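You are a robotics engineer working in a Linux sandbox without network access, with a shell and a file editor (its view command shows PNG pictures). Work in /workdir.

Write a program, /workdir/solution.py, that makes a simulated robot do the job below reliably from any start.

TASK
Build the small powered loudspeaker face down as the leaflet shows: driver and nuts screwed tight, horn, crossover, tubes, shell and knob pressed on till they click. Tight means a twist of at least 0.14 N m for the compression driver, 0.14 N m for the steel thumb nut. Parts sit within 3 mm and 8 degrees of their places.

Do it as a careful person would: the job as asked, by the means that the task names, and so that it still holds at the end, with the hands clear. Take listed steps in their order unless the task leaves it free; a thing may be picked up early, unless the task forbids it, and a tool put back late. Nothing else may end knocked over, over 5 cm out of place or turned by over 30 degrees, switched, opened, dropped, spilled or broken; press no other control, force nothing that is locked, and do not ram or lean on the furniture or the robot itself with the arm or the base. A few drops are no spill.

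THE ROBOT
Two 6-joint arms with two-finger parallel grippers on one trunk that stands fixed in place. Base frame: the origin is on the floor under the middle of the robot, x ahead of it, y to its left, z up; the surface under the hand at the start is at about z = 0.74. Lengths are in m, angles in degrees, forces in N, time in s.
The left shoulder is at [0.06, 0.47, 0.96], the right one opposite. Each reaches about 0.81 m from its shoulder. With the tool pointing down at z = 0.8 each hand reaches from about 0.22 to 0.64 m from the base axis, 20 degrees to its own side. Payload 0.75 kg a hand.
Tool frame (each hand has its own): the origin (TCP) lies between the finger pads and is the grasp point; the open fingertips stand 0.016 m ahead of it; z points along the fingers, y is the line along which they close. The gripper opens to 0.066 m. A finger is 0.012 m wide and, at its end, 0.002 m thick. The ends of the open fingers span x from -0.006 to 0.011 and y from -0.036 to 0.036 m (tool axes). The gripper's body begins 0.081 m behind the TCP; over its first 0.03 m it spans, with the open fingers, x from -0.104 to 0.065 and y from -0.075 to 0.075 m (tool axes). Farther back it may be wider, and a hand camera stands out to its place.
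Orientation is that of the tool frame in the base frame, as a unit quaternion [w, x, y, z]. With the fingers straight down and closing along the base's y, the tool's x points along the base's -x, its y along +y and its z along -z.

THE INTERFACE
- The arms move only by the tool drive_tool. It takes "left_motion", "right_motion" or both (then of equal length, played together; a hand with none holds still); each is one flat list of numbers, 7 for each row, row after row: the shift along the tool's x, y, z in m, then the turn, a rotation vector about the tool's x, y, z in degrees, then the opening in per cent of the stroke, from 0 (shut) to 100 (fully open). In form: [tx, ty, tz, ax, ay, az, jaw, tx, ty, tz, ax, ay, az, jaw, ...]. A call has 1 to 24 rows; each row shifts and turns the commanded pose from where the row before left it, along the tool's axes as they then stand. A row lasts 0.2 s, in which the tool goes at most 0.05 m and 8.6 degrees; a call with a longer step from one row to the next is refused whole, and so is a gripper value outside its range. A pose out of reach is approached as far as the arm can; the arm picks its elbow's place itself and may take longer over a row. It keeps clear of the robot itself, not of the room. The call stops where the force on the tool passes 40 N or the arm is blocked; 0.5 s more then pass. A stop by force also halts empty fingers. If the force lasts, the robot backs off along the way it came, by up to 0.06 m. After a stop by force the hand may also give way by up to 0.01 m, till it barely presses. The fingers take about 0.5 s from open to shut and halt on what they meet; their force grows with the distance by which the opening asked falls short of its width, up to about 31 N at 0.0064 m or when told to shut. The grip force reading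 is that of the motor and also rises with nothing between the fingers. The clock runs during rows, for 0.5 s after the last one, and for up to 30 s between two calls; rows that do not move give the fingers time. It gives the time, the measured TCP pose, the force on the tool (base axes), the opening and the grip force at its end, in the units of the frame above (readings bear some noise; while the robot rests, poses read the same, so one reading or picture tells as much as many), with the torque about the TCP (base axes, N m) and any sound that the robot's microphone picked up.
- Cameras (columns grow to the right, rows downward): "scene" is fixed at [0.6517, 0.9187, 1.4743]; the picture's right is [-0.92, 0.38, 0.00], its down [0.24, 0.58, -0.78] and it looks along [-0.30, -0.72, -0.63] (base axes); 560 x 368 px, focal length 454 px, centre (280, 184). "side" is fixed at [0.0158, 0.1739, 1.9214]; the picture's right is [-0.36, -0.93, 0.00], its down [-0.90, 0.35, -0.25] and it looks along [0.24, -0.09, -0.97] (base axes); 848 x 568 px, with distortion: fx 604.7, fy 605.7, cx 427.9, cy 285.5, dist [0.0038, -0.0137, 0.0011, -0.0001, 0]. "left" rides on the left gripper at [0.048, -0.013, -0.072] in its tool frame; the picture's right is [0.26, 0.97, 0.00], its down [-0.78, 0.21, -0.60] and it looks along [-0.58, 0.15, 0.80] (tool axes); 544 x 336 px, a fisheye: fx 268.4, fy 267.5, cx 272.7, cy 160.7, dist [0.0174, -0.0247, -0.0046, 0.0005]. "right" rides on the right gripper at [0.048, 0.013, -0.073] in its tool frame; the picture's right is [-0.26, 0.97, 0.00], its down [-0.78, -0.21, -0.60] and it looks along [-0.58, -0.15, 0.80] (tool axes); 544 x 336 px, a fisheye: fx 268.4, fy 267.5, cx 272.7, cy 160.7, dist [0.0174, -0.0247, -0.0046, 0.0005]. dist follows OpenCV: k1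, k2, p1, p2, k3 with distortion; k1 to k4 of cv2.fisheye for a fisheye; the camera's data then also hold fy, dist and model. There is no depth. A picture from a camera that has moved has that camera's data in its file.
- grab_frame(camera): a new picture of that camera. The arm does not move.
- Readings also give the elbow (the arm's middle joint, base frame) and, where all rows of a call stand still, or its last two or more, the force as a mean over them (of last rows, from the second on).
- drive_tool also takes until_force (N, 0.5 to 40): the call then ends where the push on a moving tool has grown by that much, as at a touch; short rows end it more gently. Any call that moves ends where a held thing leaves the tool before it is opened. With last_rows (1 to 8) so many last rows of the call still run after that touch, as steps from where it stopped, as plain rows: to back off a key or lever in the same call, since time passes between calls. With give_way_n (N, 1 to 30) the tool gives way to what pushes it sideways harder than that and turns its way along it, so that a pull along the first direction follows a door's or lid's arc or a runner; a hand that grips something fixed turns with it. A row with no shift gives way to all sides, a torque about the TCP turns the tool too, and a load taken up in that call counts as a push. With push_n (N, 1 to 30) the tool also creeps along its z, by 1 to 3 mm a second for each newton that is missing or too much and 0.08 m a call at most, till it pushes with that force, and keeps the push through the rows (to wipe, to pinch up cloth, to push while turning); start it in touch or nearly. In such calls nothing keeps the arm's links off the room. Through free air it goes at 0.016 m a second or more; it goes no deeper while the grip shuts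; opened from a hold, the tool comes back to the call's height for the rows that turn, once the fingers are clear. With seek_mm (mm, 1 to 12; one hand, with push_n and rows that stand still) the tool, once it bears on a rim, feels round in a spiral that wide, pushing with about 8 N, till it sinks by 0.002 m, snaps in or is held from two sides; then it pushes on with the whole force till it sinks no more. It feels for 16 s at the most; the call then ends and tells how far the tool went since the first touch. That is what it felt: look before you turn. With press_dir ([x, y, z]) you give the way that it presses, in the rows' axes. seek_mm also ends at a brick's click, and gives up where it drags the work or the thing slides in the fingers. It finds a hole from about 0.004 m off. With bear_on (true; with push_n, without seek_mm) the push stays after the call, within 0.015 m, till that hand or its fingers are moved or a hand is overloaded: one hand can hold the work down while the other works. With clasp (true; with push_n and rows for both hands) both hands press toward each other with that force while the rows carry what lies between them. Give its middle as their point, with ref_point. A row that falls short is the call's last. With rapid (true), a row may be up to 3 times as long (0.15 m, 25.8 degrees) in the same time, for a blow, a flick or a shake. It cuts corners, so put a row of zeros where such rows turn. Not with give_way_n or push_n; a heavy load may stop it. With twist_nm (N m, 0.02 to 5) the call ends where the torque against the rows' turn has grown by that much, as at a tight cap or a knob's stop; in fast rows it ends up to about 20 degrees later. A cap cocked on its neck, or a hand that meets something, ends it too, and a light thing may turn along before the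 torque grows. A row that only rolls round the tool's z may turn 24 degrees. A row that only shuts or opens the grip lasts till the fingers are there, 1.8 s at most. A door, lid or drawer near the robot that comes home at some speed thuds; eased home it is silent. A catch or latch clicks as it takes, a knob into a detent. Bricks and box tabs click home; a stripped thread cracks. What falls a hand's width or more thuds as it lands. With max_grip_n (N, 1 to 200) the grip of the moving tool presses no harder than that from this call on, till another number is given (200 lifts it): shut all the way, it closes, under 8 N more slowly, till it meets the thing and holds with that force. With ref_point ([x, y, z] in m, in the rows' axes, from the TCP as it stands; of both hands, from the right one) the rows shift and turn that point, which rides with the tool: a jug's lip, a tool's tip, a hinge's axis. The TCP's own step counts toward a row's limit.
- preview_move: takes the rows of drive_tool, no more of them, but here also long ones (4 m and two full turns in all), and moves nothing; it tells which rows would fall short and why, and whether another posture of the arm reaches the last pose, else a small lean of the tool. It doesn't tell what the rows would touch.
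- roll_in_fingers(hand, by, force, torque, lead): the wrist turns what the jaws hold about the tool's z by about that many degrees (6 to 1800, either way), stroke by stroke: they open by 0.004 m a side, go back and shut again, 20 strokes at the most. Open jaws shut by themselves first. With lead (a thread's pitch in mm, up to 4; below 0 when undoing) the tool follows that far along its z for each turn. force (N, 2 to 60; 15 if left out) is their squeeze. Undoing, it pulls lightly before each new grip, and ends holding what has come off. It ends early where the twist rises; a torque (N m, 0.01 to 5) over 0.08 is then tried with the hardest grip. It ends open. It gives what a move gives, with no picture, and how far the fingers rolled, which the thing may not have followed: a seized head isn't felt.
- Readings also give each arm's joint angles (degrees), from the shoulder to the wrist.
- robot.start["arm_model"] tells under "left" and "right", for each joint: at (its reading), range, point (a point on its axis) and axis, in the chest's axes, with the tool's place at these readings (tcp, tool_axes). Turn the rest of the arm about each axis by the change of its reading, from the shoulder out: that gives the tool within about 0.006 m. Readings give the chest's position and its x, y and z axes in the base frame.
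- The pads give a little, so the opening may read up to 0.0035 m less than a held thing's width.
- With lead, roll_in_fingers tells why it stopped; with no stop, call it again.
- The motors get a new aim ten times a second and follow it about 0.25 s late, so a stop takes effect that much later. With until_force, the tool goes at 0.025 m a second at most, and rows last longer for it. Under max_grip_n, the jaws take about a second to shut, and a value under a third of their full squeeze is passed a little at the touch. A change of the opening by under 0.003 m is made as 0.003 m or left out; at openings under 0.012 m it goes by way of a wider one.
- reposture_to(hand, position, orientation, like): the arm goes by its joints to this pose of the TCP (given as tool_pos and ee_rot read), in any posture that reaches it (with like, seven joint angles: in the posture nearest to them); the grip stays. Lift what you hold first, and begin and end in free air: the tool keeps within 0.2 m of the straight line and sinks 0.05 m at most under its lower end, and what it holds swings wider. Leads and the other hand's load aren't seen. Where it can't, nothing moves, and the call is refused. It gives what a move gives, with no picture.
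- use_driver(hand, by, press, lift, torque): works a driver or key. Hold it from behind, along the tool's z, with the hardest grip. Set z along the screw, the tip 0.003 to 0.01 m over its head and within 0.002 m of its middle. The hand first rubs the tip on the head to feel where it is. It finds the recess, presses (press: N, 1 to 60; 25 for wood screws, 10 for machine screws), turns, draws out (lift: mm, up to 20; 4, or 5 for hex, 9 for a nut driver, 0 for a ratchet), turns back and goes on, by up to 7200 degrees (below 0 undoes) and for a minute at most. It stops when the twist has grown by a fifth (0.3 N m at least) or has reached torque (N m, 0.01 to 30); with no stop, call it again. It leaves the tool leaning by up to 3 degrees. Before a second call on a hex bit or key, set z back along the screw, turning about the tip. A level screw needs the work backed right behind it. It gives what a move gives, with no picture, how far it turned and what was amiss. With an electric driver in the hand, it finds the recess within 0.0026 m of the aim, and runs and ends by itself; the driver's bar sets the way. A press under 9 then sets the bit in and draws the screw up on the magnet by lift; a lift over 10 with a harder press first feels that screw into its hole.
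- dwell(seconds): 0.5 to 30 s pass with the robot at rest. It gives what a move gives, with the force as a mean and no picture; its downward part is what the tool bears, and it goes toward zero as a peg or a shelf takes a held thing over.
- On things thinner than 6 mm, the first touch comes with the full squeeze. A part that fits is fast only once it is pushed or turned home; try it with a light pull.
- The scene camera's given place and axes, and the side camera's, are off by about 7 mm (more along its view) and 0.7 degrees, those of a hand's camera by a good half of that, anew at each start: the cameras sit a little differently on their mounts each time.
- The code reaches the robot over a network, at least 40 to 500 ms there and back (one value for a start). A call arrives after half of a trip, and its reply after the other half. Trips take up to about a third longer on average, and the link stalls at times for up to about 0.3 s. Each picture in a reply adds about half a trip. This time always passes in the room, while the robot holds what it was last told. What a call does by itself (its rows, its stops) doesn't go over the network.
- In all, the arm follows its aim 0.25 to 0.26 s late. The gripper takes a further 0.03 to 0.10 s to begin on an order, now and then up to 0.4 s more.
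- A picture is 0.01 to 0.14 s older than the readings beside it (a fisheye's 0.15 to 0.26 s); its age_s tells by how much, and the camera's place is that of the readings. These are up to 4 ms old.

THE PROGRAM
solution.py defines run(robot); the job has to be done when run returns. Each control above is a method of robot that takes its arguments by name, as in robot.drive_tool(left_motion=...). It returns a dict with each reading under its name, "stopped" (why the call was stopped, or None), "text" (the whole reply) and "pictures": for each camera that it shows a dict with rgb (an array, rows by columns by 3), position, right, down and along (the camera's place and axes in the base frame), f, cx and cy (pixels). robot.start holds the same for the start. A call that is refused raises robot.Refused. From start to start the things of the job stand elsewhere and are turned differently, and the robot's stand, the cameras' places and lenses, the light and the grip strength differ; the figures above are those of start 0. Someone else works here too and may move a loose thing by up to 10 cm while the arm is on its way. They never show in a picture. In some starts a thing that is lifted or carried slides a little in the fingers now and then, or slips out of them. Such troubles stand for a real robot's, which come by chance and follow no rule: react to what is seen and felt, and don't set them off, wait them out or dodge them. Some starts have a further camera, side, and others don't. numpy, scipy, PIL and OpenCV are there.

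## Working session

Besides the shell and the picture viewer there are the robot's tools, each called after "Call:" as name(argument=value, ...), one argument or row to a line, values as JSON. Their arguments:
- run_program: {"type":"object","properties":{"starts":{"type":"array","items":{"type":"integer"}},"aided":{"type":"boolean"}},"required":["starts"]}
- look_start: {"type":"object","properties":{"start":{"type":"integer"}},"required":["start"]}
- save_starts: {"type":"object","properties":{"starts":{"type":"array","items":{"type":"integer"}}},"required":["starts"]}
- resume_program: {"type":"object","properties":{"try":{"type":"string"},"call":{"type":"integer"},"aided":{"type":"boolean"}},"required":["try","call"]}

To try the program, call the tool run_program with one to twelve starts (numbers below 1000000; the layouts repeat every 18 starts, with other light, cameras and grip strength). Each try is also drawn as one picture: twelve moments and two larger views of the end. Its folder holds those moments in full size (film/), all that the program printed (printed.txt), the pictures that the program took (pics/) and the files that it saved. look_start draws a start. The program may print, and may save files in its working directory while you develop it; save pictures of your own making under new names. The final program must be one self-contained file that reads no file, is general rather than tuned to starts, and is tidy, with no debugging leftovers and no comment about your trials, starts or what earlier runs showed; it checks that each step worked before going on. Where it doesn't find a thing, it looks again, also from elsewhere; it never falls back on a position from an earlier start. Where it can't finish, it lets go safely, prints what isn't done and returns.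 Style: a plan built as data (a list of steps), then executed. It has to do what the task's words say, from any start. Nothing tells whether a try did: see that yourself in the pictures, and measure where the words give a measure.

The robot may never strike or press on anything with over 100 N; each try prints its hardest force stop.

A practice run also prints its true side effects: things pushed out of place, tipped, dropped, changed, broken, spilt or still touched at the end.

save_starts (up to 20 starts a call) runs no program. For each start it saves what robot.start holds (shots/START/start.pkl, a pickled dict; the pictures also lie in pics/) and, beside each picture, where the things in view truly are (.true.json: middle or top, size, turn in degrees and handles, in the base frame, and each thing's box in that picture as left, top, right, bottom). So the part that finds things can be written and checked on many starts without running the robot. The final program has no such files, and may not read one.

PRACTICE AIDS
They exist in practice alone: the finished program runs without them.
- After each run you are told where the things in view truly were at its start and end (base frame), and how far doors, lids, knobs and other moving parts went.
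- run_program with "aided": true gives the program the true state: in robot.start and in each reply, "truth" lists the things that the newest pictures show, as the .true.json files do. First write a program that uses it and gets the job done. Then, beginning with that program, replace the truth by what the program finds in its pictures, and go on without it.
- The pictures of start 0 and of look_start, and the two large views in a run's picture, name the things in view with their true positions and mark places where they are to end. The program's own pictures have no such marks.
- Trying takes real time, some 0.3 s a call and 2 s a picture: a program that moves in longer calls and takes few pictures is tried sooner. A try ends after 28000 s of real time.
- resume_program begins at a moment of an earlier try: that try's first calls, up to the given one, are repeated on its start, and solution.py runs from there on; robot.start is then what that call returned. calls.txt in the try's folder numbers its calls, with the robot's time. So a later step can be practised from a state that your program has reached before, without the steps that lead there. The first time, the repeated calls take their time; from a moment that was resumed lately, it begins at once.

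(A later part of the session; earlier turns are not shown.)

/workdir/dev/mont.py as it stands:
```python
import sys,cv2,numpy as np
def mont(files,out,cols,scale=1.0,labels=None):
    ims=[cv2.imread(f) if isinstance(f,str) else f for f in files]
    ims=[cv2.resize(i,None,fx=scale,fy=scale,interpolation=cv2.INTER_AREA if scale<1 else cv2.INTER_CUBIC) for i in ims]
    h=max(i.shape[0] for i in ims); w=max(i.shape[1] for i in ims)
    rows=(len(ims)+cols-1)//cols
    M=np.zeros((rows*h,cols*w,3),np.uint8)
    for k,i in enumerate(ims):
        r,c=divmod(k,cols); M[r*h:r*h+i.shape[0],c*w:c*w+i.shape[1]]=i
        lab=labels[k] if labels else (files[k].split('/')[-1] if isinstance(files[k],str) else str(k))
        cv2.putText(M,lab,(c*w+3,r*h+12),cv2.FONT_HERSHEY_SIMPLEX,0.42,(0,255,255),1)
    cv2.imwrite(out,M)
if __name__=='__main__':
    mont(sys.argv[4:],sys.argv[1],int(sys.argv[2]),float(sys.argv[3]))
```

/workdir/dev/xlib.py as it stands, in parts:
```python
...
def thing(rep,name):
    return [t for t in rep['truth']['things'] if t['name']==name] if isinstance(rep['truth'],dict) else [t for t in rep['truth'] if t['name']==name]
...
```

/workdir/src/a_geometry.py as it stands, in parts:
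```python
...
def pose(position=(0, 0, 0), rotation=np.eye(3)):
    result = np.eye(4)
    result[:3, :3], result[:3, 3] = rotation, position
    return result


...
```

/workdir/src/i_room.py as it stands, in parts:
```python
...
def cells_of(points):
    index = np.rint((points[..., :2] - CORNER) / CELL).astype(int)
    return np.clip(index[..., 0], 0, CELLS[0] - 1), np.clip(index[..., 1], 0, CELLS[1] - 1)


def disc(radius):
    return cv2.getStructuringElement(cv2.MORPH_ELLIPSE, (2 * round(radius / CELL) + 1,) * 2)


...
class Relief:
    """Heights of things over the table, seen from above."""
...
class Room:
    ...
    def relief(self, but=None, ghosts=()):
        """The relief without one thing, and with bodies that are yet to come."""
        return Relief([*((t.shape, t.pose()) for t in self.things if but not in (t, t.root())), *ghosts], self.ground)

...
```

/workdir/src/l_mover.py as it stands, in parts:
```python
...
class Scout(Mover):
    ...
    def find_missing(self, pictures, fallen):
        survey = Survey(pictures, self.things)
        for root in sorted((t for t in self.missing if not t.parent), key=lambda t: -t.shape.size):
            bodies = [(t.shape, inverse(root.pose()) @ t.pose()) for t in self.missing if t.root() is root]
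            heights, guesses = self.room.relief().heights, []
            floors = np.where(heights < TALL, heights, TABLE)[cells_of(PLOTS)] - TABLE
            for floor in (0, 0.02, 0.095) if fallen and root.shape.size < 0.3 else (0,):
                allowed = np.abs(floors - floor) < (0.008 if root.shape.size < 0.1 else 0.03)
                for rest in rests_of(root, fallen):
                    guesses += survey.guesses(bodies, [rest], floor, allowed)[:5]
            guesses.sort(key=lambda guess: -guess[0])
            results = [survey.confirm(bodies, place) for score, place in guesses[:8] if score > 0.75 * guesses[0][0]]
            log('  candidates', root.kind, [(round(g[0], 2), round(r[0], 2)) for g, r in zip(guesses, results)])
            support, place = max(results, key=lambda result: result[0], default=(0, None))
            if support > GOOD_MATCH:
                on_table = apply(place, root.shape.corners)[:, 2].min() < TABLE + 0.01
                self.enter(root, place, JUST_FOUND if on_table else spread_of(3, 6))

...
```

```bash
cd /workdir/src; cat m_worker.py
```

```text
# ---------------------------------------------------------------- moving parts

SWEPT = Shape().box("wood", 0, 0, 300, 220, 0, 5)


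def ghosts_of(steps, baffle):
    return [(SHAPES[step.kind], baffle @ step.nominal()) for step in steps]


class Porter(Scout):
    """Takes things, carries them over the table and slides them."""

    def __init__(self, robot):
        super().__init__(robot)
        self.focus, self.doubted = np.array([0.4, 0, TABLE]), set()

    def check(self, arm, thing):
        """Looks, and gives up if the thing is not where it should be; twice in a row it is not doubted."""
        shown = self.eyes.look(arm).shows(thing.root())
        if 0 <= shown < POOR_MATCH and thing not in self.doubted:
            self.doubted.add(thing)
            raise Trouble(f"the {thing.kind} is not where it was")

    def reach_for(self, arm, thing, grip_of, opening):
        """Brings the open fingers round a thing, looking on the way."""
        self.focus = thing.pose()[:3, 3]
        arm.aim_jaws(opening)
        self.travel(arm, backed(grip_of(), 0.07))
        self.check(arm, thing)
        self.go(arm, backed(grip_of(), 0.03), stride=0.02)
        self.check(arm, thing)
        self.go(arm, backed(grip_of(), 0.012), grip_of(), stride=0.012)
        arm.settle(grip_of(), 1.5 * MM, 2)
        self.doubted.discard(thing)

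    def take(self, leg):
        arm, thing, handling = leg.arm, leg.thing, leg.handling
        thing.anchor = thing.anchor @ leg.twin
        self.reach_for(arm, thing, lambda: thing.pose() @ leg.grip, handling.opening())
        arm.grip(0)
        if abs(arm.opening - handling.width * MM) > 6 * MM:
            raise Trouble(f"the fingers did not close on the {thing.kind}")
        pad = np.array([2.5, 0, handling.depth]) * MM
        anchor = inverse(leg.grip)
        anchor[:3, 3] += (apply(inverse(arm.pose()) @ thing.pose() @ leg.grip, pad) - pad) * (1, 0, 1)
        thing.put(arm, anchor, spread_of((1, 0.5, 1), (1.2, 1.5, 1.2)), pad)
        arm.hold(thing, handling.mass)

    @staticmethod
    def hover(arm, goal, height):
        return lifted(goal, height) @ inverse(arm.held.local())

    @staticmethod
    def let_go(arm, parent, anchor, spread):
        arm.held.put(parent, anchor, spread)
        arm.hold(None)
        arm.grip(arm.opening + 13 * MM)

    def withdraw(self, arm):
        self.go(arm, arm.kinematics.within(backed(arm.pose(), 0.045)), stride=0.015)
        return self.eyes.look(arm)

    def lay(self, arm, goal):
        self.travel(arm, self.hover(arm, goal, 0.03))
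        self.eyes.look(arm)
        self.go(arm, self.hover(arm, goal, 4 * MM), stride=0.012)
        arm.press(2)
        self.let_go(arm, None, pose((*arm.held.pose()[:2, 3], goal[2, 3]), goal[:3, :3]), ON_TABLE)
        self.withdraw(arm)

    def carry(self, leg):
        self.take(leg)
        self.rise(leg.arm, 0.03)
        self.eyes.look(leg.arm)
        if not leg.last:
            self.lay(leg.arm, leg.goal)

    def drag(self, leg):
        self.take(leg)
        self.go(leg.arm, leg.goal @ leg.grip, stride=0.008)
        self.let_go(leg.arm, None, leg.goal, spread_of((6, 6, 0.2), (0.1, 0.1, 4)))
        self.focus = leg.goal[:3, 3]
        if self.withdraw(leg.arm).shows(leg.thing) < GOOD_MATCH:
            self.take_stock(self.focus)

    def put_aside(self, thing, step, baffle, ghosts):
        leg = self.planner.route(thing, baffle @ step.nominal(), step.rise * MM, ghosts)
        if leg:
            self.carry(leg)
        return bool(leg)

    def restation(self, steps):
        """Slides the baffle to where the arms can do all that is left, after clearing its way."""
        baffle, stuck = self.part("baffle"), []
        while True:
            goal, in_way = self.planner.station(baffle, steps, stuck)
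            shift = np.r_[(goal - baffle.pose())[:2, 3], wrap(yaw_of(goal) - yaw_of(baffle.pose()))]
            swept = [(SWEPT, place) for place in slid(baffle.pose(), np.outer(np.linspace(0, 1, 5), shift))]
            uses = {thing: step for step, (thing, _) in self.planner.share_out(steps, goal).items()}
            for thing in sorted(in_way, key=lambda t: -t.shape.size):
                step = uses.get(thing)
                if not step or not self.put_aside(thing, step, goal, swept + ghosts_of(steps[:steps.index(step)], goal)):
                    stuck.append(thing)
                    break
            else:
                break
        if norm(shift[:2]) > 0.005 or abs(shift[2]) > 5:
            relief = self.room.relief(baffle)
            takes = self.planner.takes(baffle, baffle.handling, relief)
            leg = self.planner.slide_to(baffle, baffle.handling, takes, goal, relief)
            if not leg:
                raise Trouble("the baffle is out of reach")
            self.drag(leg)

    def make_ready(self, steps):
        """Moves those later parts that could not be brought any more once this step is done."""
        baffle = self.baffle.pose()
        ghosts, later = ghosts_of(steps[:1], baffle), [step for step in steps[1:] if HANDLING[step.kind].mass < 0.1]
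        for step, (thing, cost) in self.planner.share_out(later, baffle, ghosts).items():
            if cost > 10:
                self.put_aside(thing, step, baffle, ghosts)

    def unblock(self, thing, steps):
        """Makes a way for a part that cannot be brought as things stand."""
        step, baffle = steps[0], self.baffle.pose()
        site = (baffle @ step.nominal())[None]
        if all(np.isinf(self.planner.holds(arm, thing.handling, site, step.rise * MM)).all() for arm in self.arms):
            return self.restation(steps)
        leg = self.planner.slide(thing)
        if leg:
            return self.drag(leg)
        others = [(norm((other.pose() - thing.pose())[:2, 3]) - other.shape.size / 2, later, other)
                  for later, (other, _) in self.planner.share_out(steps, baffle).items() if other is not thing]
        for distance, later, other in sorted(others, key=lambda entry: entry[0]):
            if distance < 0.08 and self.put_aside(other, later, baffle, [(SWEPT, flat_pose(*thing.pose()[:2, 3], TABLE))]):
                return None
        raise Trouble(f"there is no way to bring the {thing.kind}")


# ---------------------------------------------------------------- joining parts

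SEATED = spread_of(0.4, 0.4)
PUSHES = (8, 5, 4, 4, 4, 3, 3)
TRIES = 8


def misfit(thing, goal):
    """How far the underside of a part is from a goal, sideways and upward."""
    points = np.zeros((1, 3)) if thing.handling.turns == ROUND else outline_of(thing) * 0.7
    away = apply(thing.pose(), points) - apply(goal, points)
    return np.linalg.norm(away[:, :2], axis=1).max(), away[:, 2].mean()


class Fitter(Porter):
    """Carries out the steps of the plan."""

    def __init__(self, robot):
        super().__init__(robot)
        self.placed, self.sites, self.done = {}, {}, []

    def clicks(self):
        return sum(arm.clicks for arm in self.arms)

    def align(self, arm, base, site, rise):
        """Brings the held part just over its site."""
        if norm((arm.held.pose() - base.pose() @ site)[:2, 3]) > 0.015:
            self.travel(arm, self.hover(arm, base.pose() @ site, rise + 0.03))
            self.check(arm, base)
        for attempt in range(4):
            self.go(arm, self.hover(arm, base.pose() @ site, rise + 0.012), stride=0.012)
            self.check(arm, arm.held)
            self.go(arm, self.hover(arm, base.pose() @ site, rise + 0.002), stride=0.005)
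            self.eyes.look(arm)
            log('  aligned?', rel(base.pose() @ site, arm.held.pose()))
            if misfit(arm.held, base.pose() @ site)[0] < (1.1 + 0.3 * attempt) * MM:
                break

    def push(self, arm):
        """Bears down harder and harder till there is a click or the fingers slide."""
        clicks, height = self.clicks(), None
        for force in PUSHES:
            reply = arm.bear_down(force)
            height = height or arm.pose()[2, 3]
            log('  pushed', arm.pushing, round(1e3 * (arm.pose()[2, 3] - height), 1))
            if self.clicks() > clicks or reply["stopped"] or arm.pose()[2, 3] < height - 4.5 * MM:
                break
        arm.ease()

    def seat(self, arm, step, site):
        """Lowers the held part on to its site and lets go of it there."""
        base, thing, stays = self.part(step.base), arm.held, step.thread.length * MM if step.thread else 0
        for _ in range(6):
            self.align(arm, base, site, step.rise * MM)
            self.go(arm, self.hover(arm, base.pose() @ site, max((step.rise - 8) * MM, stays)), stride=0.003)
            arm.bear_down(2)
            self.baffle.may_slide(1.5, 0.7)
            thing.loosen(0.7, 3)
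            self.eyes.look(arm)
            arm.ease()
            log('  entered?', rel(base.pose() @ site, thing.pose()))
            sideways, height = misfit(thing, base.pose() @ site)
            if height < (step.rise - 3) * MM and sideways < 4.5 * MM:
                break
            self.rise(arm, 0.012, 0.004)
            self.baffle.may_slide(1.5, 0.7)
            self.eyes.look(arm)
        else:
            raise Trouble(f"the {step.kind} does not go in")
        self.go(arm, self.hover(arm, base.pose() @ site, stays), stride=0.003)
        if step.click and step.click.in_grip:
            self.push(arm)
        else:
            arm.bear_down(3)
            arm.ease()
        self.baffle.may_slide(1.5, 0.7)
        self.placed[step], self.sites[step] = thing, site
        self.let_go(arm, base, lifted(site, stays), spread_of((1, 1, 2), (1.5, 1.5, 1)))
        self.withdraw(arm)

    def bring(self, steps):
        step = steps[0]
        if step.kind == "shell":
            self.make_ready(steps)
        share = self.planner.share_out([later for later in steps if later.kind == step.kind], self.part("baffle").pose())
        if step not in share:
            raise Trouble(f"a {step.kind} is missing")
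        thing = share[step][0]
        for _ in range(6):
            base = self.part(step.base).pose()
            if thing not in self.things:
                raise Trouble(f"the {step.kind} is not to be seen")
            leg = self.planner.route(thing, base @ step.local(), step.rise * MM)
            if not leg:
                self.unblock(thing, steps)
                continue
            self.carry(leg)
            if leg.last:
                self.focus = leg.goal[:3, 3]
                return self.seat(leg.arm, step, inverse(base) @ leg.goal)
        raise Trouble(f"the {step.kind} does not get to its site")

    def inspect(self, step, lowest, highest):
        """Makes sure that a part is on its site, within these heights; if it is not, it counts as loose again."""
        thing = self.placed[step]
        self.focus = thing.pose()[:3, 3]
        pictures = [arm.picture for arm in self.arms if arm.picture.fresh]
        for _ in range(3):
            shown = max((picture.shows(thing, alone=True) for picture in pictures), default=-1)
            sideways, height = misfit(thing, thing.parent.pose() @ self.sites[step])
            log('  inspect', round(shown, 2), rel(thing.parent.pose() @ self.sites[step], thing.pose()))
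            if shown > 0.4 and sideways < 3 * MM and lowest * MM < height < highest * MM:
                return
            thing.loosen(2, 2)
            pictures += self.view(self.focus, 0.18, unlike=pictures)
        self.take_back(step)
        raise Trouble(f"the {step.kind} is not on its site")

    def take_back(self, step):
        thing = self.placed.pop(step)
        thing.put(None, thing.pose(), spread_of(2, 3))

    def press_on(self, step):
        """Presses a part that stands on its site with the fingertips till it clicks."""
        thing, clicks = self.placed[step], self.clicks()
        for point in step.click.points:
            point = apply(thing.pose(), np.array(point) * MM)
            tool, cost, arm = min(((*self.planner.poke(arm, point, step.click.rim * MM), arm) for arm in self.arms),
                                  key=lambda option: option[1])
            if np.isfinite(cost) and self.clicks() == clicks:
                tool = inverse(thing.pose()) @ tool
                arm.aim_jaws(0)
                self.travel(arm, lifted(thing.pose() @ tool, 0.03))
                self.eyes.look(arm)
                self.go(arm, lifted(thing.pose() @ tool, 8 * MM), stride=0.01)
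                self.go(arm, thing.pose() @ tool, stride=0.004)
                self.push(arm)
                self.baffle.may_slide(1.5, 0.7)
                self.rise(arm, 0.04)
                arm.grip(STROKE)
                self.eyes.look(arm)

    def screw(self, step):
        """Turns a part down in quick strokes with a light grip, then tight in slow ones with the full grip."""
        thing, thread = self.placed[step], step.thread
        arm, yaw, span = self.planner.stroke(thing)
        if span < 50:
            self.restation(PLAN[PLAN.index(step):])
            raise Trouble(f"the hand has no room to turn the {thing.kind}")
        opening, total, stops, slow = thing.handling.opening(TURNING_SPARE), 0.0, 0, 0
        self.reach_for(arm, thing, lambda: upright_grip(thing, yaw), opening)
        while stops < 3:
            if total > 360 * thread.turns + 900:
                raise Trouble(f"the {thing.kind} does not get tight")
            slow = max(slow, total > 360 * thread.turns + 200)
            arm.grip(0, 200 if slow else 17)
            if abs(arm.opening - thing.handling.width * MM) > 5 * MM:
                raise Trouble(f"the fingers did not close on the {thing.kind}")
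            reply, rolled = arm.roll(48, 2, twist_nm=1.7 * thread.twist) if slow else arm.roll(span, 16, twist_nm=0.1)
            tight = "torque" in (reply["stopped"] or "")
            total, stops, slow = total + rolled, (stops + 1) * tight, 3 if tight else max(slow - 1, 0)
            sunk = min(rolled / 360 / thread.turns * thread.length * MM, thing.local()[2, 3] - step.site[2] * MM)
            thing.anchor = lifted(thing.anchor, -sunk)
            log('  rolled', round(rolled), round(total), stops, rel(self.sites[step], thing.local()))
            arm.grip(opening)
            self.baffle.may_slide(0.7, 0.3)
            thing.loosen((0, 0, 0.5), 0)
            if stops < 3:
                arm.roll(-rolled, 23, rest=2)
                self.eyes.look(arm)
                arm.settle(upright_grip(thing, yaw), MM, 3)
        self.withdraw(arm)

    def fit(self, steps):
        """Does the first of the steps, or what is left of it."""
        step = steps[0]
        if step not in self.placed:
            self.clicks_before = self.clicks()
            self.bring(steps)
        thing = self.placed[step]
        if step.thread:
            self.inspect(step, -2, step.thread.length + 3)
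            self.screw(step)
        if step.click and self.clicks() == self.clicks_before:
            self.inspect(step, -2, 4)
            self.press_on(step)
            if self.clicks() == self.clicks_before:
                self.take_back(step)
                if thing.handling.length:
                    thing.anchor = thing.anchor @ thing.handling.ends[1]
                    thing.handling = replace(thing.handling, keyed=True)
                raise Trouble(f"the {step.kind} does not click")
        if not step.click:
            self.inspect(step, -2, 2)
        thing.put(thing.parent, self.sites[step], SEATED)
        self.done.append(step)

    def release(self):
        """Gets both hands empty and up in the air."""
        for arm in self.arms:
            arm.ease()
            if arm.has_lost():
                thing = arm.held
                self.focus = np.r_[thing.pose()[:2, 3], TABLE]
                thing.put(None, thing.pose(), ON_TABLE)
                arm.hold(None)
                self.strike_off(thing)
            elif arm.held and not arm.load:
                self.let_go(arm, None, arm.held.pose(), spread_of((6, 6, 0.2), (0.1, 0.1, 4)))
            elif arm.held:
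                self.rise(arm, 0.03)
                self.eyes.look(arm)
                self.lay(arm, self.planner.set_down(arm))
                self.focus = np.r_[arm.pose()[:2, 3], TABLE]
            if arm.pose()[2, 3] < 0.92:
                if arm.jaw == 0:
                    arm.grip(arm.opening + 13 * MM)
                self.go(arm, arm.kinematics.within(backed(arm.pose(), 0.03)), stride=0.015)
                self.rise(arm, max(0.92 - arm.pose()[2, 3], 0.01), 0.03)

    def persist(self, action, steps):
        """Tries an action till it works, taking stock after each failure."""
        for attempt in range(TRIES):
            try:
                if attempt:
                    self.release()
                    self.take_stock(self.focus)
                return action(steps)
            except Trouble as trouble:
                print(f"{steps[0].name}: {trouble}")
                log('TROUBLE', steps[0].name, trouble)
        raise Trouble(f"the {steps[0].name} could not be fitted")


def run(robot):
    fitter = Fitter(robot)
    try:
        fitter.take_over()
        fitter.persist(fitter.restation, PLAN)
        for index in range(len(PLAN)):
            fitter.persist(fitter.fit, PLAN[index:])
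    except (Trouble, robot.Refused) as trouble:
        print(f"Giving up: {trouble}")
    try:
        fitter.release()
        for arm in fitter.arms:
            fitter.park(arm)
    except (Trouble, robot.Refused) as trouble:
        print(f"The hands could not be cleared: {trouble}")
    left = [step.name for step in PLAN if step not in fitter.done]
    print("Not done: " + ", ".join(left) if left else "The loudspeaker is built.")
```

```bash
cd /workdir/dev; cat lib.py harness.py d3.py p4.py lg.py
```

```text
"""dev loader: executes the src modules in one namespace"""
import glob,json,pickle,sys,time,os
for _f in sorted(glob.glob('/workdir/src/*.py')):
    exec(compile(open(_f).read(),_f,'exec'),globals())
cv2.setNumThreads(1)
from mont import mont
np.set_printoptions(suppress=True,precision=3,linewidth=200)
def load(f):
    f=f[:-4] if f.endswith('.png') else f
    d=json.load(open(f+'.json')); d['rgb']=cv2.imread(f+'.png')[...,::-1]
    p=Picture(d); p.name=os.path.basename(f); return p
def draw(pic,edges,scale=2,crop=None,matches=False):
    im=cv2.resize(pic.rgb.astype(np.uint8)[...,::-1],None,fx=scale,fy=scale,interpolation=cv2.INTER_CUBIC)
    for e in edges:
        ok=(e.scores*np.exp(-.5*e.offsets**2)).max(1)>0.3 if hasattr(e,'scores') and len(e) else np.ones(len(e),bool)
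        for p,o in zip(e.pixels,ok):
            cv2.circle(im,tuple(np.rint(((p+.5)*scale-.5)*8).astype(int)),6,(255,255,0) if o else (0,0,255),-1,cv2.LINE_AA,3)
    if crop is not None: im=im[max(0,int(crop[1]*scale)):int(crop[3]*scale),max(0,int(crop[0]*scale)):int(crop[2]*scale)]
    return im
def ortho(pic,place,z,x0,x1,y0,y1,res):
    """view of plane z (mm) of a body; place = body in camera; x right, y up"""
    X,Y=np.meshgrid(np.arange(x0,x1,res),np.arange(y1,y0,-res))
    P=np.stack([X,Y,0*X+z],-1)*MM
    im=pic.sample(pic.rgb,pic.project(apply(place,P)),cv2.INTER_CUBIC).clip(0,255).astype(np.uint8)[...,::-1].copy()
    st=10 if res<1 else 50
    for x in range(int(np.ceil(x0/st))*st,int(x1),st):
        for y in range(int(np.ceil(y0/st))*st,int(y1),st):
            cv2.circle(im,(int((x-x0)/res),int((y1-y)/res)),2 if x%50==0 and y%50==0 else 1,(0,0,255) if x%50==0 and y%50==0 else (255,255,0),-1)
    return im
def shots(run):
    """pictures of a run (needs log.pkl) with the last readings before each"""
    log=pickle.load(open(f'/workdir/runs/{run}/log.pkl','rb'))
    files=sorted(f for f in glob.glob(f'/workdir/runs/{run}/pics/*.png') if '/000_' not in f)
    out=[];last=log[0][2]
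    for n,kw,r in log[1:]:
        if 'left_tool_pos' in r: last=r
        if n=='grab_frame':
            p=load(files[len(out)]); p.hand=kw['camera']; p.reply=last; p.truth=r.get('truth'); out.append(p)
    return out,log
from scipy.spatial import cKDTree
def _outline(shape,eye,spacing,ref):
    """outline of shape with the sample counts of ref"""
    key=round(np.log(spacing)*4); spacing=np.exp(key/4); parts=[]
    def line(a,b,a0,b0):
        n=max(1,int(round(norm(b0-a0)/spacing))); return a+(np.arange(n)[:,None]+.5)/n*(b-a)
    for (a,b),(a0,b0) in zip(shape.lines,ref.lines): parts.append(line(a,b,a0,b0))
    for (x,y,z,r),r0 in zip(shape.rings,ref.rings):
        n=max(8,int(2*np.pi*r0[3]/spacing)); a=np.arange(n)*2*np.pi/n
        parts.append(np.c_[x+r*np.cos(a),y+r*np.sin(a),z+0*a])
    def ends(c,side):
        x,y,r0,r1,z0,z1,_=c; away=np.hypot(eye[0]-x,eye[1]-y); at=r0+(r1-r0)*(eye[2]-z0)/(z1-z0)
        a=np.arctan2(eye[1]-y,eye[0]-x)+side*np.arccos(np.clip(at/away,-1,1))
        return [np.array([x+r*np.cos(a),y+r*np.sin(a),z]) for r,z in((r0,z0),(r1,z1))], z1-z0>1.5e-3 and abs(at)<away
    for c,c0 in zip(shape.cones,ref.cones):
        for side in(-1,1):
            e0,ok=ends(c0,side)
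            if ok: parts.append(line(*ends(c,side)[0],*e0))
    return np.vstack(parts)
def fit_model(make,params,scene_of,spread,start=None,reaches=(6,4,3,2,2),spacing=3.0):
    """params: name->(value,sigma) ; scene_of(shape,x)"""
    names=[n for n in params if params[n][1]>0]; sig=np.array([params[n][1] for n in names]); ns=len(names)
    spread=np.asarray(spread,float); x=np.zeros(ns+len(spread))
    if start is not None: x[ns:]=start/spread
    def vals(u): 
        d={n:v[0] for n,v in params.items()}; d.update({n:params[n][0]+s*a for n,s,a in zip(names,sig,u)}); return d
    for reach in reaches:
        sh=make(**vals(x[:ns])); shs=[make(**vals(x[:ns]+0.02*np.eye(ns)[k])) for k in range(ns)]
        pl=lambda v:[p for view in scene_of(sh,v*spread) for _,p in view[1]]
        ed=[];own=[]
        for pic,bodies,others,bd in scene_of(sh,x[ns:]*spread):
            for i,b in enumerate(bodies):
                ed.append(Edges(pic,*b,[*bodies[:i],*bodies[i+1:],*others],spacing,bd).search(reach)); own.append(b[0] is sh)
        base=[inverse(p) for p in pl(x[ns:])]
        chain=np.array([[small_step(b@p) for b,p in zip(base,pl(x[ns:]+1e-3*a))] for a in np.eye(len(spread))])/1e-3
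        slopes=[]
        for i,e in enumerate(ed):
            J=np.zeros((len(e),ns))
            if own[i] and len(e):
                eye=inverse(e.place)[:3,3]; near=norm(np.clip(eye,sh.corners.min(0),sh.corners.max(0))-eye); sp=spacing*max(near,.07)/e.picture.focal[0]
                idx=cKDTree(_outline(sh,eye,sp,sh)).query(e.points)[1]
                for k in range(ns): J[:,k]=((_outline(shs[k],eye,sp,sh)[idx]-e.points)*e.jacobian[:,:3]).sum(1)/0.02
            slopes.append(np.c_[J,e.jacobian@chain[:,i].T])
        step=np.zeros(len(x))
        for blur in np.geomspace(max(.6*reach,.8),max(.2*reach,.6),8):
            I,g=np.eye(len(x)),-(x+step)
            for e,s in zip(ed,slopes):
                m,w=e.match(s@step,blur); w=w/(1.2*max(blur,1))**2; I+=s.T@(s*w[:,None]); g+=s.T@(w*m)
            step+=np.linalg.solve(I,g)
        x=x+step
    sd=np.sqrt(np.diag(np.linalg.inv(I)))[:ns]*sig; v=vals(x[:ns])
    print(' '.join(f'{n}={v[n]:.2f}({s:.2f})' for n,s in zip(names,sd)))
    return v,x[ns:]*spread,ed
"""dev harness: logging wrapper, truth helpers"""
from lib import *
NAMES={'speaker baffle':'baffle','woofer':'woofer','amplifier plate':'amplifier','tweeter horn':'horn','compression driver':'driver','crossover board':'crossover','steel thumb nut':'nut','yellow volume knob':'knob','red port tube':'tube','rear shell':'shell'}
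def true_pose(t):
    x,y,z=t['centre']; n=NAMES[t['name']]
    if n=='tube' and t['tilt']>45: return flat_pose(x,y,z,t['yaw'])@pose(rotation=about('x',90))@pose((0,0,-.0275))
    T=flat_pose(x,y,t['foot_top_z'][0] if t['foot_top_z'][0]>.742 else .74,t['yaw'])
    return T@pose((-.015,0,0)) if n=='shell' else T
def start_truth(s):
    th={}
    for c in('side','scene','left','right'):
        for t in json.load(open(f'/workdir/shots/{s%18}/pics/000_{c}.true.json'))['things']:
            if t['name'] in NAMES: th[(t['name'],tuple(t['centre']))]=t
    return [(NAMES[t['name']],true_pose(t)) for t in th.values()]
def start_no(): return int(os.getcwd().split('start')[-1].split('_')[0])
def truth_of(rep):
    t=rep.get('truth') or []
    return t['things'] if isinstance(t,dict) else t
LOG=None
def log(*a):
    global LOG
    if LOG is None: LOG=open('log.txt','a')
    print(*a,file=LOG,flush=True)
import re
def extra(text):
    return ' | '.join(l for l in text.split('\n') if l and not re.match(r'(stopped in|left_|right_|chest|clock|left joints allow|right joints allow|truth)',l))[:600]
class Rec:
    def __init__(s,robot,n=0):
        s.r=robot; s.log=[]; s.start=robot.start; s.Refused=robot.Refused; s.n=n; s.truth=truth_of(robot.start)
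    def __getattr__(s,name):
        if name.startswith('__'): raise AttributeError(name)
        def f(**kw):
            r=getattr(s.r,name)(**kw); s.n+=1
            if name!='grab_frame':
                with open('calls.pkl','ab') as fh: pickle.dump((s.n,name,kw,{k:v for k,v in r.items() if k not in('pictures','text','truth')},[(a.load,a.pushing) for a in getattr(s,'arms',[])]),fh)
            if name=='grab_frame': s.truth=truth_of(r)
            else:
                h=kw.get('hand') or ('left' if 'left_motion' in kw else 'right')
                o={k:(len(v)//7 if k.endswith('motion') else np.round(v,2).tolist() if not isinstance(v,str) else v) for k,v in kw.items()}
                log(f"  #{s.n} t={r.get('clock')} {name} {o} pos={r.get(h+'_tool_pos')} F={r.get(h+'_wrist_force')} M={r.get(h+'_moment')} w={r.get(h+'_grip_width')} g={r.get(h+'_finger_force')} {'STOP '+str(r['stopped']) if r['stopped'] else ''} {extra(r['text'])}")
            return r
        return f
def fmt(T): 
    return f"({T[0,3]*1e3:.1f},{T[1,3]*1e3:.1f},{T[2,3]*1e3:.1f}) yaw {yaw_of(T):.1f} tilt {angle_between(T[:3,2],UP):.1f}"
def true_room(room,things):
    b=[t for t in things if t.kind=='baffle'][0].pose()
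    X,Y=np.meshgrid(CORNER[0]+CELL*np.arange(CELLS[0]),CORNER[1]+CELL*np.arange(CELLS[1]),indexing='ij')
    room.top=(X>max(b[0,3]-.26,.19))&(X<b[0,3]+.3)&(Y>-.54)&(Y<.66)
    lx=b[0,3]+.19
    room.ground=np.maximum(room.ground,np.where((X>lx)&(abs(Y-b[1,3])<.28),np.minimum(.745+(X-lx)*1.4,1.01),0)).astype(np.float32)
    room.top&=room.ground<.741
def show_room(room,f=None,extra=()):
    h=room.relief().heights; im=cv2.applyColorMap(np.clip((h-.74)/.13*255,0,255).astype(np.uint8),cv2.COLORMAP_TURBO)
    im[(h<.741)&room.top]=(200,230,200)
    for t,T in extra:
        p=apply(T,outline_of(t)); im[cells_of(p)]=0; cv2.polylines(im,[cv2.convexHull(np.stack(cells_of(p)[::-1],1).astype(np.int32))],True,(0,0,0))
    im=im[130:450,150:800][::-1,::-1].copy()
    if f: cv2.imwrite(f,im)
    return im

def rel(a,b): return (step_of(inverse(a)@b)*[1e3,1e3,1e3,57.3,57.3,57.3]).round(1)
def versus(robot,t):
    """estimate minus truth: x,y,z(foot),yaw, true tilt"""
    c=[u for u in getattr(robot,'truth',[]) if NAMES.get(u['name'])==t.kind]
    if not c: return ''
    T=t.pose(); P=apply(T,t.shape.corners); mid=apply(T,(t.shape.corners.min(0)+t.shape.corners.max(0))/2)
    u=min(c,key=lambda u:norm(mid-u['centre'])); d=(mid-u['centre'])*1e3; h=HANDLING[t.kind]
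    return f"[{d[0]:.0f},{d[1]:.0f},{d[2]:.0f}"+(f",{wrap(yaw_of(T)-u['yaw'],360/h.turns):.0f}d" if h.turns<ROUND else '')+(f" tilt {angle_between(T[:3,2],UP):.0f}/{u['tilt']}" if u['tilt'] not in(0,90) or t.parent is not None and not isinstance(t.parent,Thing) else '')+']'
_absorb=Eyes.absorb
def absorb(self,arm,picture,*a,**k):
    t=time.process_time(); r=_absorb(self,arm,picture,*a,**k); n=getattr(self.robot,'n',0)
    os.makedirs('fit',exist_ok=True); cv2.imwrite(f'fit/{n:04d}_{arm.hand}.jpg',draw(picture,r.seen.values()),[cv2.IMWRITE_JPEG_QUALITY,85])
    pickle.dump((arm.hand,arm.camera(),arm.pose(),arm.opening,[(u.kind,u.pose(),u is arm.held,u.parent is not None) for u in self.things],getattr(self.robot,'truth',[]),picture.data),open(f'fit/{n:04d}.pkl','wb'))
    log(f"  #{n} look {arm.hand} {time.process_time()-t:.1f}s",' '.join(f'{t.kind[:4]}:{e.support():.2f}/{e.weight.sum():.0f}{versus(self.robot,t)}' for t,e in r.seen.items()))
    return r
Eyes.absorb=absorb
def brief(v):
    if isinstance(v,Leg): return f'Leg({v.arm.hand} {v.thing.kind} tilt {angle_between(-(v.thing.pose()@v.twin@v.grip)[:3,2],UP):.0f} from {fmt(v.thing.pose())} to {fmt(v.goal)} cost {v.cost:.1f} last={v.last})'
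    if isinstance(v,Arm): return v.hand
    if isinstance(v,Thing): return v.kind
    if isinstance(v,Step): return v.name
    if isinstance(v,list) and v and isinstance(v[0],Step): return v[0].name
    if isinstance(v,np.ndarray) and v.shape==(4,4): return fmt(v)
    if isinstance(v,(float,int,str)): return str(v)
    return '_'
def trace(cls,*names):
    for name in names:
        def wrapped(self,*a,_f=getattr(cls,name),_n=name,**k):
            log(f'{_n}',' '.join(brief(v) for v in a)); return _f(self,*a,**k)
        setattr(cls,name,wrapped)
Worker=Fitter; trace(Porter,'carry','lay','drag','restation','unblock'); trace(Scout,'take_stock'); trace(Fitter,'seat','screw','fit','press_on','release')
_let=Worker.let_go
def let_go(arm,parent,anchor,spread):
    log('let_go: held vs anchor',rel((parent.pose() if parent else np.eye(4))@anchor,arm.held.pose())); return _let(arm,parent,anchor,spread)
Porter.let_go=staticmethod(let_go)
def holders(w): return (w.eyes,*w.arms)
def save(w,tag=''):
    r=w.eyes.robot; w.n=r.n
    for o in holders(w): o.robot=None
    for a in w.arms: a.reply={k:v for k,v in a.reply.items() if k!='pictures'}
    pickle.dump(w,open(f'cp{r.n}.pkl','wb')); log('CHECKPOINT',r.n,tag)
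    for o in holders(w): o.robot=r
def restore(robot,f):
    w=pickle.load(open(f,'rb')); r=Rec(robot,w.n); r.arms=w.arms
    for o in holders(w): o.robot=r
    return w
def aided(robot):
    r=Rec(robot); w=Worker(r); r.arms=w.arms
    for k,T in start_truth(start_no()): w.things.append(Thing(w.belief,k,T,spread_of((1,1,.2),(.1,.1,1))))
    true_room(w.room,w.things)
    for a in w.arms:
        p=Picture(robot.start['pictures'][a.hand]); w.eyes.find_seat(a,p); w.eyes.absorb(a,p)
    for a in w.arms:
        lines=[]
        for pt,d in(((.42,.15),.3),((.42,.4),.3),((.42,.1),.25)):
            lines.append(w.view(np.array([pt[0],pt[1]*(1 if a.hand=='left' else -1),.74]),d,[a],lines))
    return w

_init=Picture.__init__
def init(self,data): _init(self,data); self.data=data
Picture.__init__=init
class Frame: pass
def frames(run,only=None):
    fs=[f for f in sorted(glob.glob(f'/workdir/runs/{run}/fit/*.pkl')) if '0000' not in f]; ps=[f for f in sorted(glob.glob(f'/workdir/runs/{run}/pics/*.png')) if '/000_' not in f]
    for i,f in enumerate(fs):
        n=int(f[-8:-4])
        if only is not None and n not in only: continue
        d=pickle.load(open(f,'rb')); F=Frame(); F.n=n; F.run=run; F.hand,F.camera,F.tool,F.opening,F.things,F.truth=d[:6]
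        F.picture=Picture(d[6]) if len(d)>6 else load(ps[i]); v=inverse(F.camera); ap=pose((0,F.opening/2,0))
        F.fingers=[(FINGER,v@F.tool@ap),(FINGER,v@F.tool@MIRROR@ap)]; F.bodies=[(k,v@T) for k,T,*_ in F.things]
        yield F
import lib; lib.log=lambda *a:log(*a); lib.rel=rel; lib.fmt=fmt
"""replay of the recorded surveys through take_over"""
from harness import *
import harness,lib
Eyes.absorb=harness._absorb
class Fake: pass
class Enough(Exception): pass
def replay(s,verbose=False):
    harness.log=print if verbose else lambda *a:None
    start,scene,rec=pickle.load(open(glob.glob(f'/workdir/runs/01[78]_start{s}/survey.pkl')[0],'rb')); r=Fake(); r.start=start; w=Fitter(r); A={a.hand:a for a in w.arms}; n=[0]
    def scan(*a):
        n[0]+=1
        if n[0]>1: raise Enough
        out=[]
        for h,rep,data in rec: A[h].note(rep); out.append(w.eyes.absorb(A[h],w.eyes.snap(A[h],{'pictures':{h:data}})))
        return out
    w.scan=scan; w.view_round=lambda *a:[]
    try: w.take_over()
    except Enough: pass
    del w.scan,w.view_round
    return w
def one(s):
    t0=time.time(); w=replay(s,len(sys.argv)==2); tr=start_truth(s); E=[]
    for t in w.things:
        c=t.shape.corners.mean(0); d,T=min(((norm(apply(t.pose(),c)-apply(T,c)),T) for k,T in tr if k==t.kind),key=lambda x:x[0])
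        E.append(f"{t.kind[:3]}{d*1e3:.0f}"+(f"/{wrap(yaw_of(t.pose())-yaw_of(T),360/t.handling.turns):.0f}" if t.handling.turns<ROUND else ''))
    print(s,'%.0fs'%(time.time()-t0),' '.join(E),'MISSING' if w.missing else '',[t.kind for t in w.missing] or '',flush=True)
    for a in w.arms: a.picture=None; a.robot=None
    w.eyes.robot=w.start=None; pickle.dump(w,open(f'/tmp/found{s}.pkl','wb'))
    return show_room(w.room)
if __name__=='__main__':
    from multiprocessing import Pool
    ims=Pool(2).map(one,list(map(int,sys.argv[1:])) or [*range(18),23,27,35,41,45,53],1); mont(ims,'/workdir/view/a.png',4,.6)
"""dry run of the planner on all layouts"""
from harness import *
import harness; harness.log=lambda *a:None
class Fake: pass
def dry(s):
    r=Fake(); r.start=pickle.load(open(f'/workdir/shots/{s}/start.pkl','rb')); w=Worker(r); out=[]
    for k,T in start_truth(s): w.things.append(Thing(w.belief,k,T,spread_of(1,1)))
    true_room(w.room,w.things); ims=[]
    def tl(T): return '%.0f'%angle_between(-T[:3,2],UP)
    def carry(leg):
        out.append(f"{leg.thing.kind[:3]}{leg.arm.hand[0].upper()}{tl(leg.thing.pose()@leg.grip)}/{tl(leg.goal@leg.grip)}{'' if leg.last else '>'}"); leg.thing.put(None,leg.goal,spread_of(1,1)); w.cur=leg.thing
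    def seat(arm,step,site): w.cur.put(w.part(step.base),site,spread_of(1,1))
    def drag(b,goal):
        rl=w.room.relief(b); leg=min(w.planner.legs(b,w.planner.takes(b,rl),goal,rl),key=lambda l:l.cost); carry(leg)
    w.carry,w.seat,w.drag=carry,seat,drag; t0=time.time()
    try:
        w.restation(PLAN)
        for i,st in enumerate(PLAN):
            t=w.fit(PLAN[i:])
            if t is None: out.append('LOOP'); break
            if st.twist: a,y,sp=w.planner.stroke(t); out.append(f'({a and a.hand[0]}{sp:.0f})')
    except Trouble as e: out.append('FAIL '+str(e)); ims.append(show_room(w.room)); w.eyes.robot=w.arms[0].robot=w.arms[1].robot=w.carry=w.seat=w.drag=None; pickle.dump(w,open(f'/tmp/w{s}.pkl','wb'))
    print(s,'%.0fs'%(time.time()-t0),' '.join(out),flush=True); return ims
if __name__=='__main__':
    from multiprocessing import Pool
    ims=sum(Pool(2).map(dry,list(map(int,sys.argv[1:])) or range(18),1),[])
    if not ims: sys.exit()
    while len(ims)%4: ims.append(0*ims[0])
    cv2.imwrite('/workdir/view/a.png',cv2.resize(np.vstack([np.hstack(ims[i:i+4]) for i in range(0,len(ims),4)]),None,fx=.6,fy=.6,interpolation=cv2.INTER_AREA))
"""lg.py run from to [width]: compact log"""
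import sys,re,os
run,a,b=sys.argv[1],int(sys.argv[2]),int(sys.argv[3]); W=int(sys.argv[4]) if len(sys.argv)>4 else 220; n=0
for l in open(f'/workdir/runs/{run}/log.txt'):
    m=re.match(r'\s+#(\d+)',l)
    if m: n=int(m.group(1))
    if a<=n<=b:
        l=l.rstrip().replace('drive_tool ','').replace("'",'').replace('_motion','').replace(', ',',').replace('; the commanded pose is now the measured one','')
        l=re.sub(r' t=[\d.]+| pos=\[[^\]]*\]','',l) if 'P' not in sys.argv else l
        l=re.sub(r'(\| )?stops so far.*','',l)
        if 'Q' in sys.argv and re.match(r'\s+#\d+ \{(left|right): \d+\} ',l) and 'STOP' not in l and re.search(r'g=[-\d.]+\s*$',l): continue
        if 'look' in l[:14]: l=' '.join(re.findall(r'^\s*#\d+|\w+:[\d.]+/\d+\[[^\]]*\]',l)[:int(os.environ.get('N',3))+1])
        print(l.strip()[:W])
```

```bash
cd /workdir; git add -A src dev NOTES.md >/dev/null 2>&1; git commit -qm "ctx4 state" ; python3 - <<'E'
import re
p='/workdir/src/l_mover.py'; s=open(p).read()
s=s.replace("""            heights, guesses = self.room.relief().heights, []
            floors = np.where(heights < TALL, heights, TABLE)[cells_of(PLOTS)] - TABLE
""","""            heights, guesses = Relief([(thing.shape, thing.pose()) for thing in self.things]).heights, []
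            floors = cv2.morphologyEx(heights, cv2.MORPH_CLOSE, disc(0.012))[cells_of(PLOTS)] - TABLE
""")
open(p,'w').write(s)
E
cd dev; time OMP_NUM_THREADS=1 python3 d3.py
```

```text
1 17s baf4/0 she4/0 amp4/-1 woo4/-0 cro4/0 hor4/0 dri4 tub5 tub5 nut5 nut4 nut5 nut5 kno4  
0 18s baf4/0 amp4/0 woo5/0 cro4/-0 hor4/-0 dri3 tub4 tub4 nut4 nut4 nut3 nut6 kno4 MISSING ['shell']
2 17s baf6/1 she7/1 amp7/1 woo6/0 cro6/0 hor5/0 dri6 tub4 tub3 nut3 nut5 nut3 nut7 kno5  
3 18s baf5/-0 she2/-0 amp8/-0 woo6/-0 cro7/-1 hor6/-1 dri6 tub4 tub4 nut4 nut3 nut4 nut3 kno6  
5 15s baf3/-0 she5/-1 amp3/-0 woo3/-1 cro2/1 hor3/0 dri3 tub2 tub3 nut3 nut2 nut3 nut3 kno3  
4 22s baf0/0 amp2/-0 woo1/0 cro2/0 hor1/-0 dri1 tub2 tub2 nut1 nut1 nut1 nut1 kno2 MISSING ['shell']
7 17s baf3/-1 she2/-0 amp4/-0 woo3/-1 cro3/-0 hor4/-0 dri4 tub2 tub3 nut1 nut2 nut2 nut1 kno3  
6 24s baf5/-1 amp7/0 woo6/0 cro6/-0 hor5/-0 dri5 tub5 tub5 nut10 nut7 nut10 nut12 kno7 she17/-1  
8 15s baf5/-0 she6/-1 amp8/-0 woo6/-1 cro6/-0 hor5/0 dri6 tub3 tub6 nut5 nut4 nut6 nut4 kno4  
9 17s baf4/0 amp3/-0 woo3/-0 cro3/0 hor3/-0 dri3 tub4 tub3 nut3 kno4 nut3 nut4 nut3 MISSING ['shell']
10 15s baf5/-0 she8/-0 amp2/-0 woo3/-0 cro2/-1 hor4/-1 dri5 tub10 tub7 nut6 nut11 nut6 nut6 kno7  
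11 18s baf1/0 she3/-1 amp1/-0 woo1/-0 cro2/0 hor161/-86 dri2 tub1 nut1 nut1 nut2 nut3 kno4 tub1  
12 9s  MISSING ['woofer', 'nut', 'nut', 'crossover', 'horn', 'driver', 'tube', 'tube', 'shell', 'amplifier', 'nut', 'nut', 'knob', 'baffle']
14 22s baf7/0 she7/0 amp7/-0 woo8/0 cro7/-0 hor7/-1 dri7 tub7 tub7 nut8 nut7 nut7 nut7 kno8  
13 26s baf2/-0 amp6/-1 woo4/-0 cro3/-0 hor3/-0 dri5 tub4 tub3 nut3 nut2 nut2 nut3 kno3 she2/0  
15 21s baf6/0 amp7/0 woo6/1 cro6/1 hor6/-0 dri6 tub6 tub4 nut6 nut6 nut6 nut6 kno6 MISSING ['shell']
16 20s baf1/-0 amp1/0 woo1/0 cro1/-0 hor1/0 dri1 tub1 tub1 nut1 nut2 nut1 nut1 kno1 MISSING ['shell']
23 18s baf2/-0 she4/-0 amp1/-0 woo1/-1 cro1/0 hor2/0 dri2 tub1 tub2 nut2 nut2 nut2 nut2 kno2  
17 21s baf5/0 amp2/0 woo4/1 cro2/1 hor3/1 dri2 tub2 tub3 nut7 nut4 nut3 nut4 kno2 MISSING ['shell']
27 19s baf3/0 amp3/-0 woo3/0 cro3/0 hor3/-0 dri2 tub3 tub3 nut1 nut3 nut3 nut2 kno2 MISSING ['shell']
35 19s baf3/0 amp6/0 woo2/1 cro1/1 hor1/1 dri1 tub1 tub1 nut2 nut3 nut4 nut2 kno2 MISSING ['shell']
41 17s baf2/-0 she3/-0 amp4/-0 woo2/-1 cro3/0 hor3/0 dri2 tub1 tub3 nut1 nut2 nut2 nut2 kno2  
45 19s baf2/0 amp3/-0 woo3/-0 cro3/0 hor3/-0 dri2 tub3 tub3 nut2 nut1 nut2 kno3 she2/-0 nut3  
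53 17s baf4/0 she7/0 amp4/0 woo4/1 cro4/1 hor4/1 dri2 tub2 tub2 nut4 nut4 nut5 nut2 kno3  bash: git: command not found

real	3m47.932s
user	7m11.483s
sys	0m7.105s
```

```bash
cd /workdir; cp -r src old/src_ctx5a; python3 -c "
import cv2;print(cv2.imread('view/a.png').shape)"
```

```text
(1152, 1560, 3)
```

View /workdir/view/a.png

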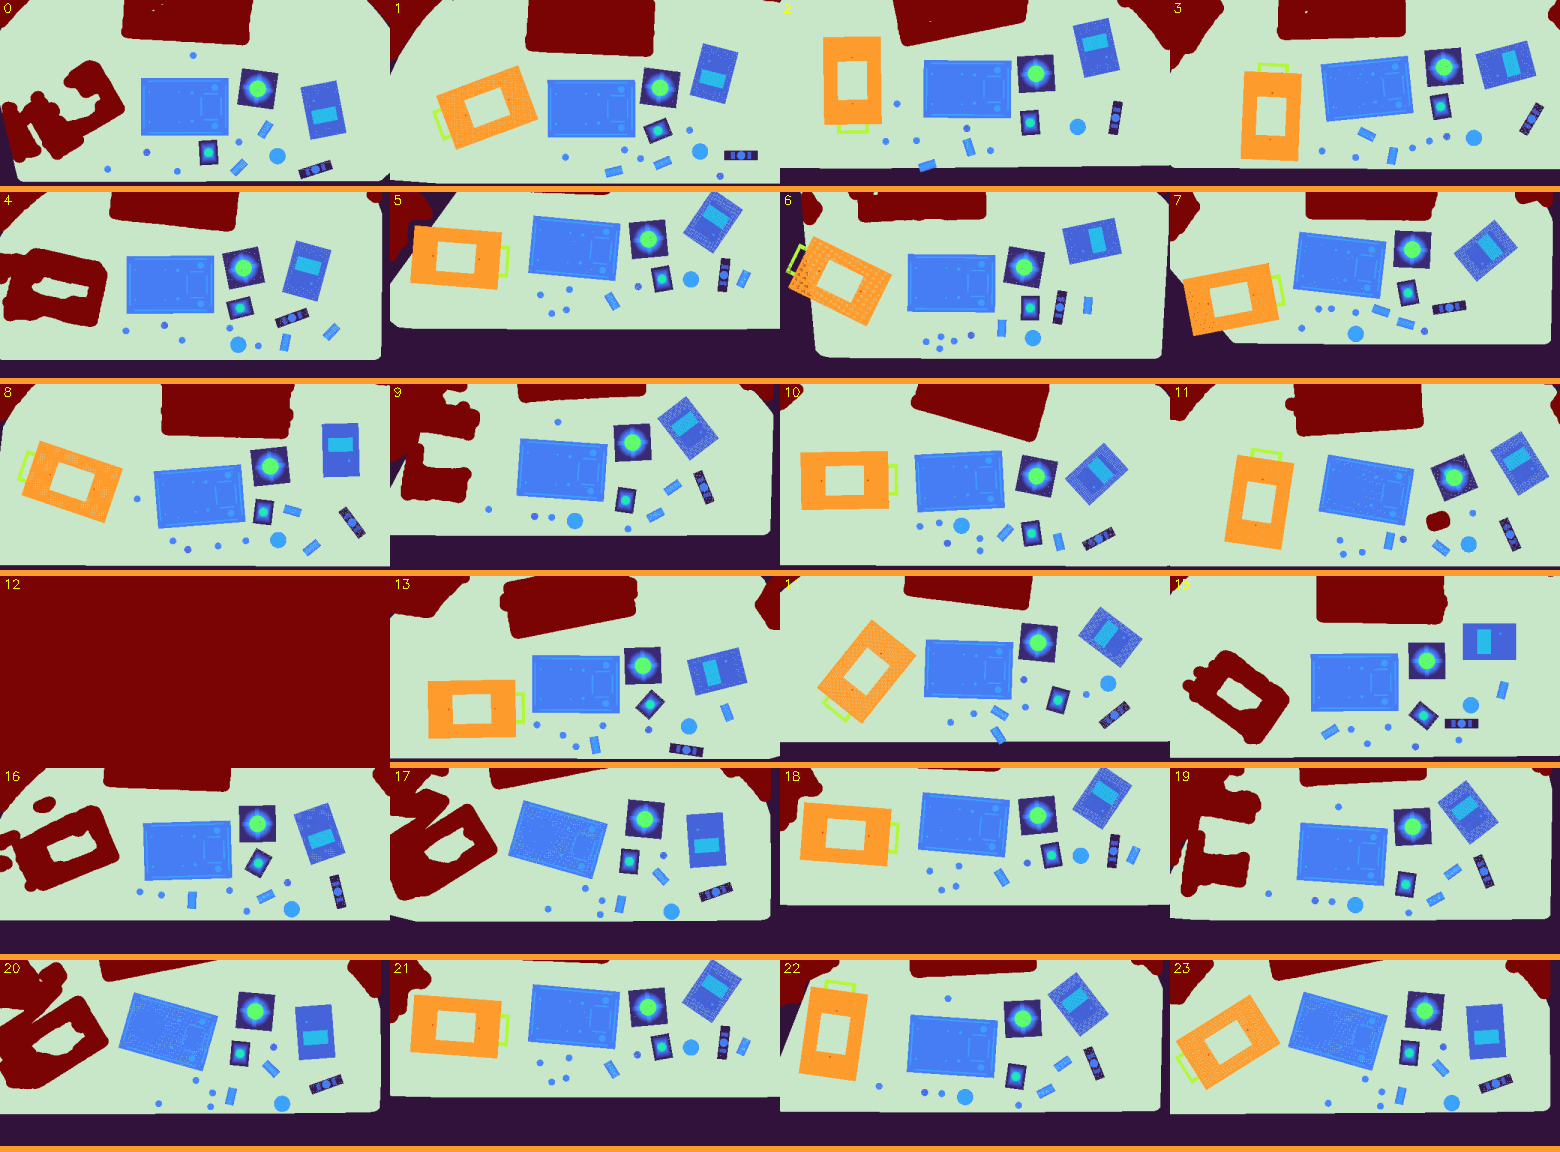

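```bash
cd /workdir/dev; for s in 15 12 11; do OMP_NUM_THREADS=1 python3 d3.py $s 2>&1 | grep -E "shell|baffle|horn" | cut -c1-250; done
```

```text
found baffle (408.0,68.0,740.0) yaw -90.0 tilt 0.0
  candidates shell [(0.44, 0.28), (0.38, 0.03), (0.37, 0.15), (0.37, 0.18), (0.36, 0.07)]
  candidates horn [(0.65, 0.74)]
found horn (333.1,-146.9,740.0) yaw 140.0 tilt 0.0
  candidates shell [(0.45, 0.26), (0.38, 0.04), (0.37, 0.09), (0.37, 0.16), (0.36, 0.06)]
15 20s baf6/0 amp7/0 woo6/1 cro6/1 hor6/-0 dri6 tub6 tub4 nut6 nut6 nut6 nut6 kno6 MISSING ['shell']
found baffle (572.0,-108.0,740.0) yaw -63.0 tilt 0.0
found baffle (528.0,-92.0,740.0) yaw -72.0 tilt 0.0
found baffle (556.0,72.0,740.0) yaw -63.0 tilt 0.0
found baffle (536.0,132.0,740.0) yaw -63.0 tilt 0.0
12 10s  MISSING ['woofer', 'nut', 'nut', 'crossover', 'horn', 'driver', 'tube', 'tube', 'shell', 'amplifier', 'nut', 'nut', 'knob', 'baffle']
found baffle (428.0,40.0,740.0) yaw -99.0 tilt 0.0
  candidates shell [(0.5, 0.64), (0.46, 0.1), (0.41, 0.07), (0.41, 0.05), (0.4, 0.05)]
found shell (402.9,402.2,740.0) yaw -7.6 tilt 0.0
  candidates horn [(0.57, 0.39), (0.5, 0.37), (0.48, 0.55), (0.47, 0.38)]
found horn (502.2,-228.5,740.0) yaw 113.9 tilt 0.0
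```

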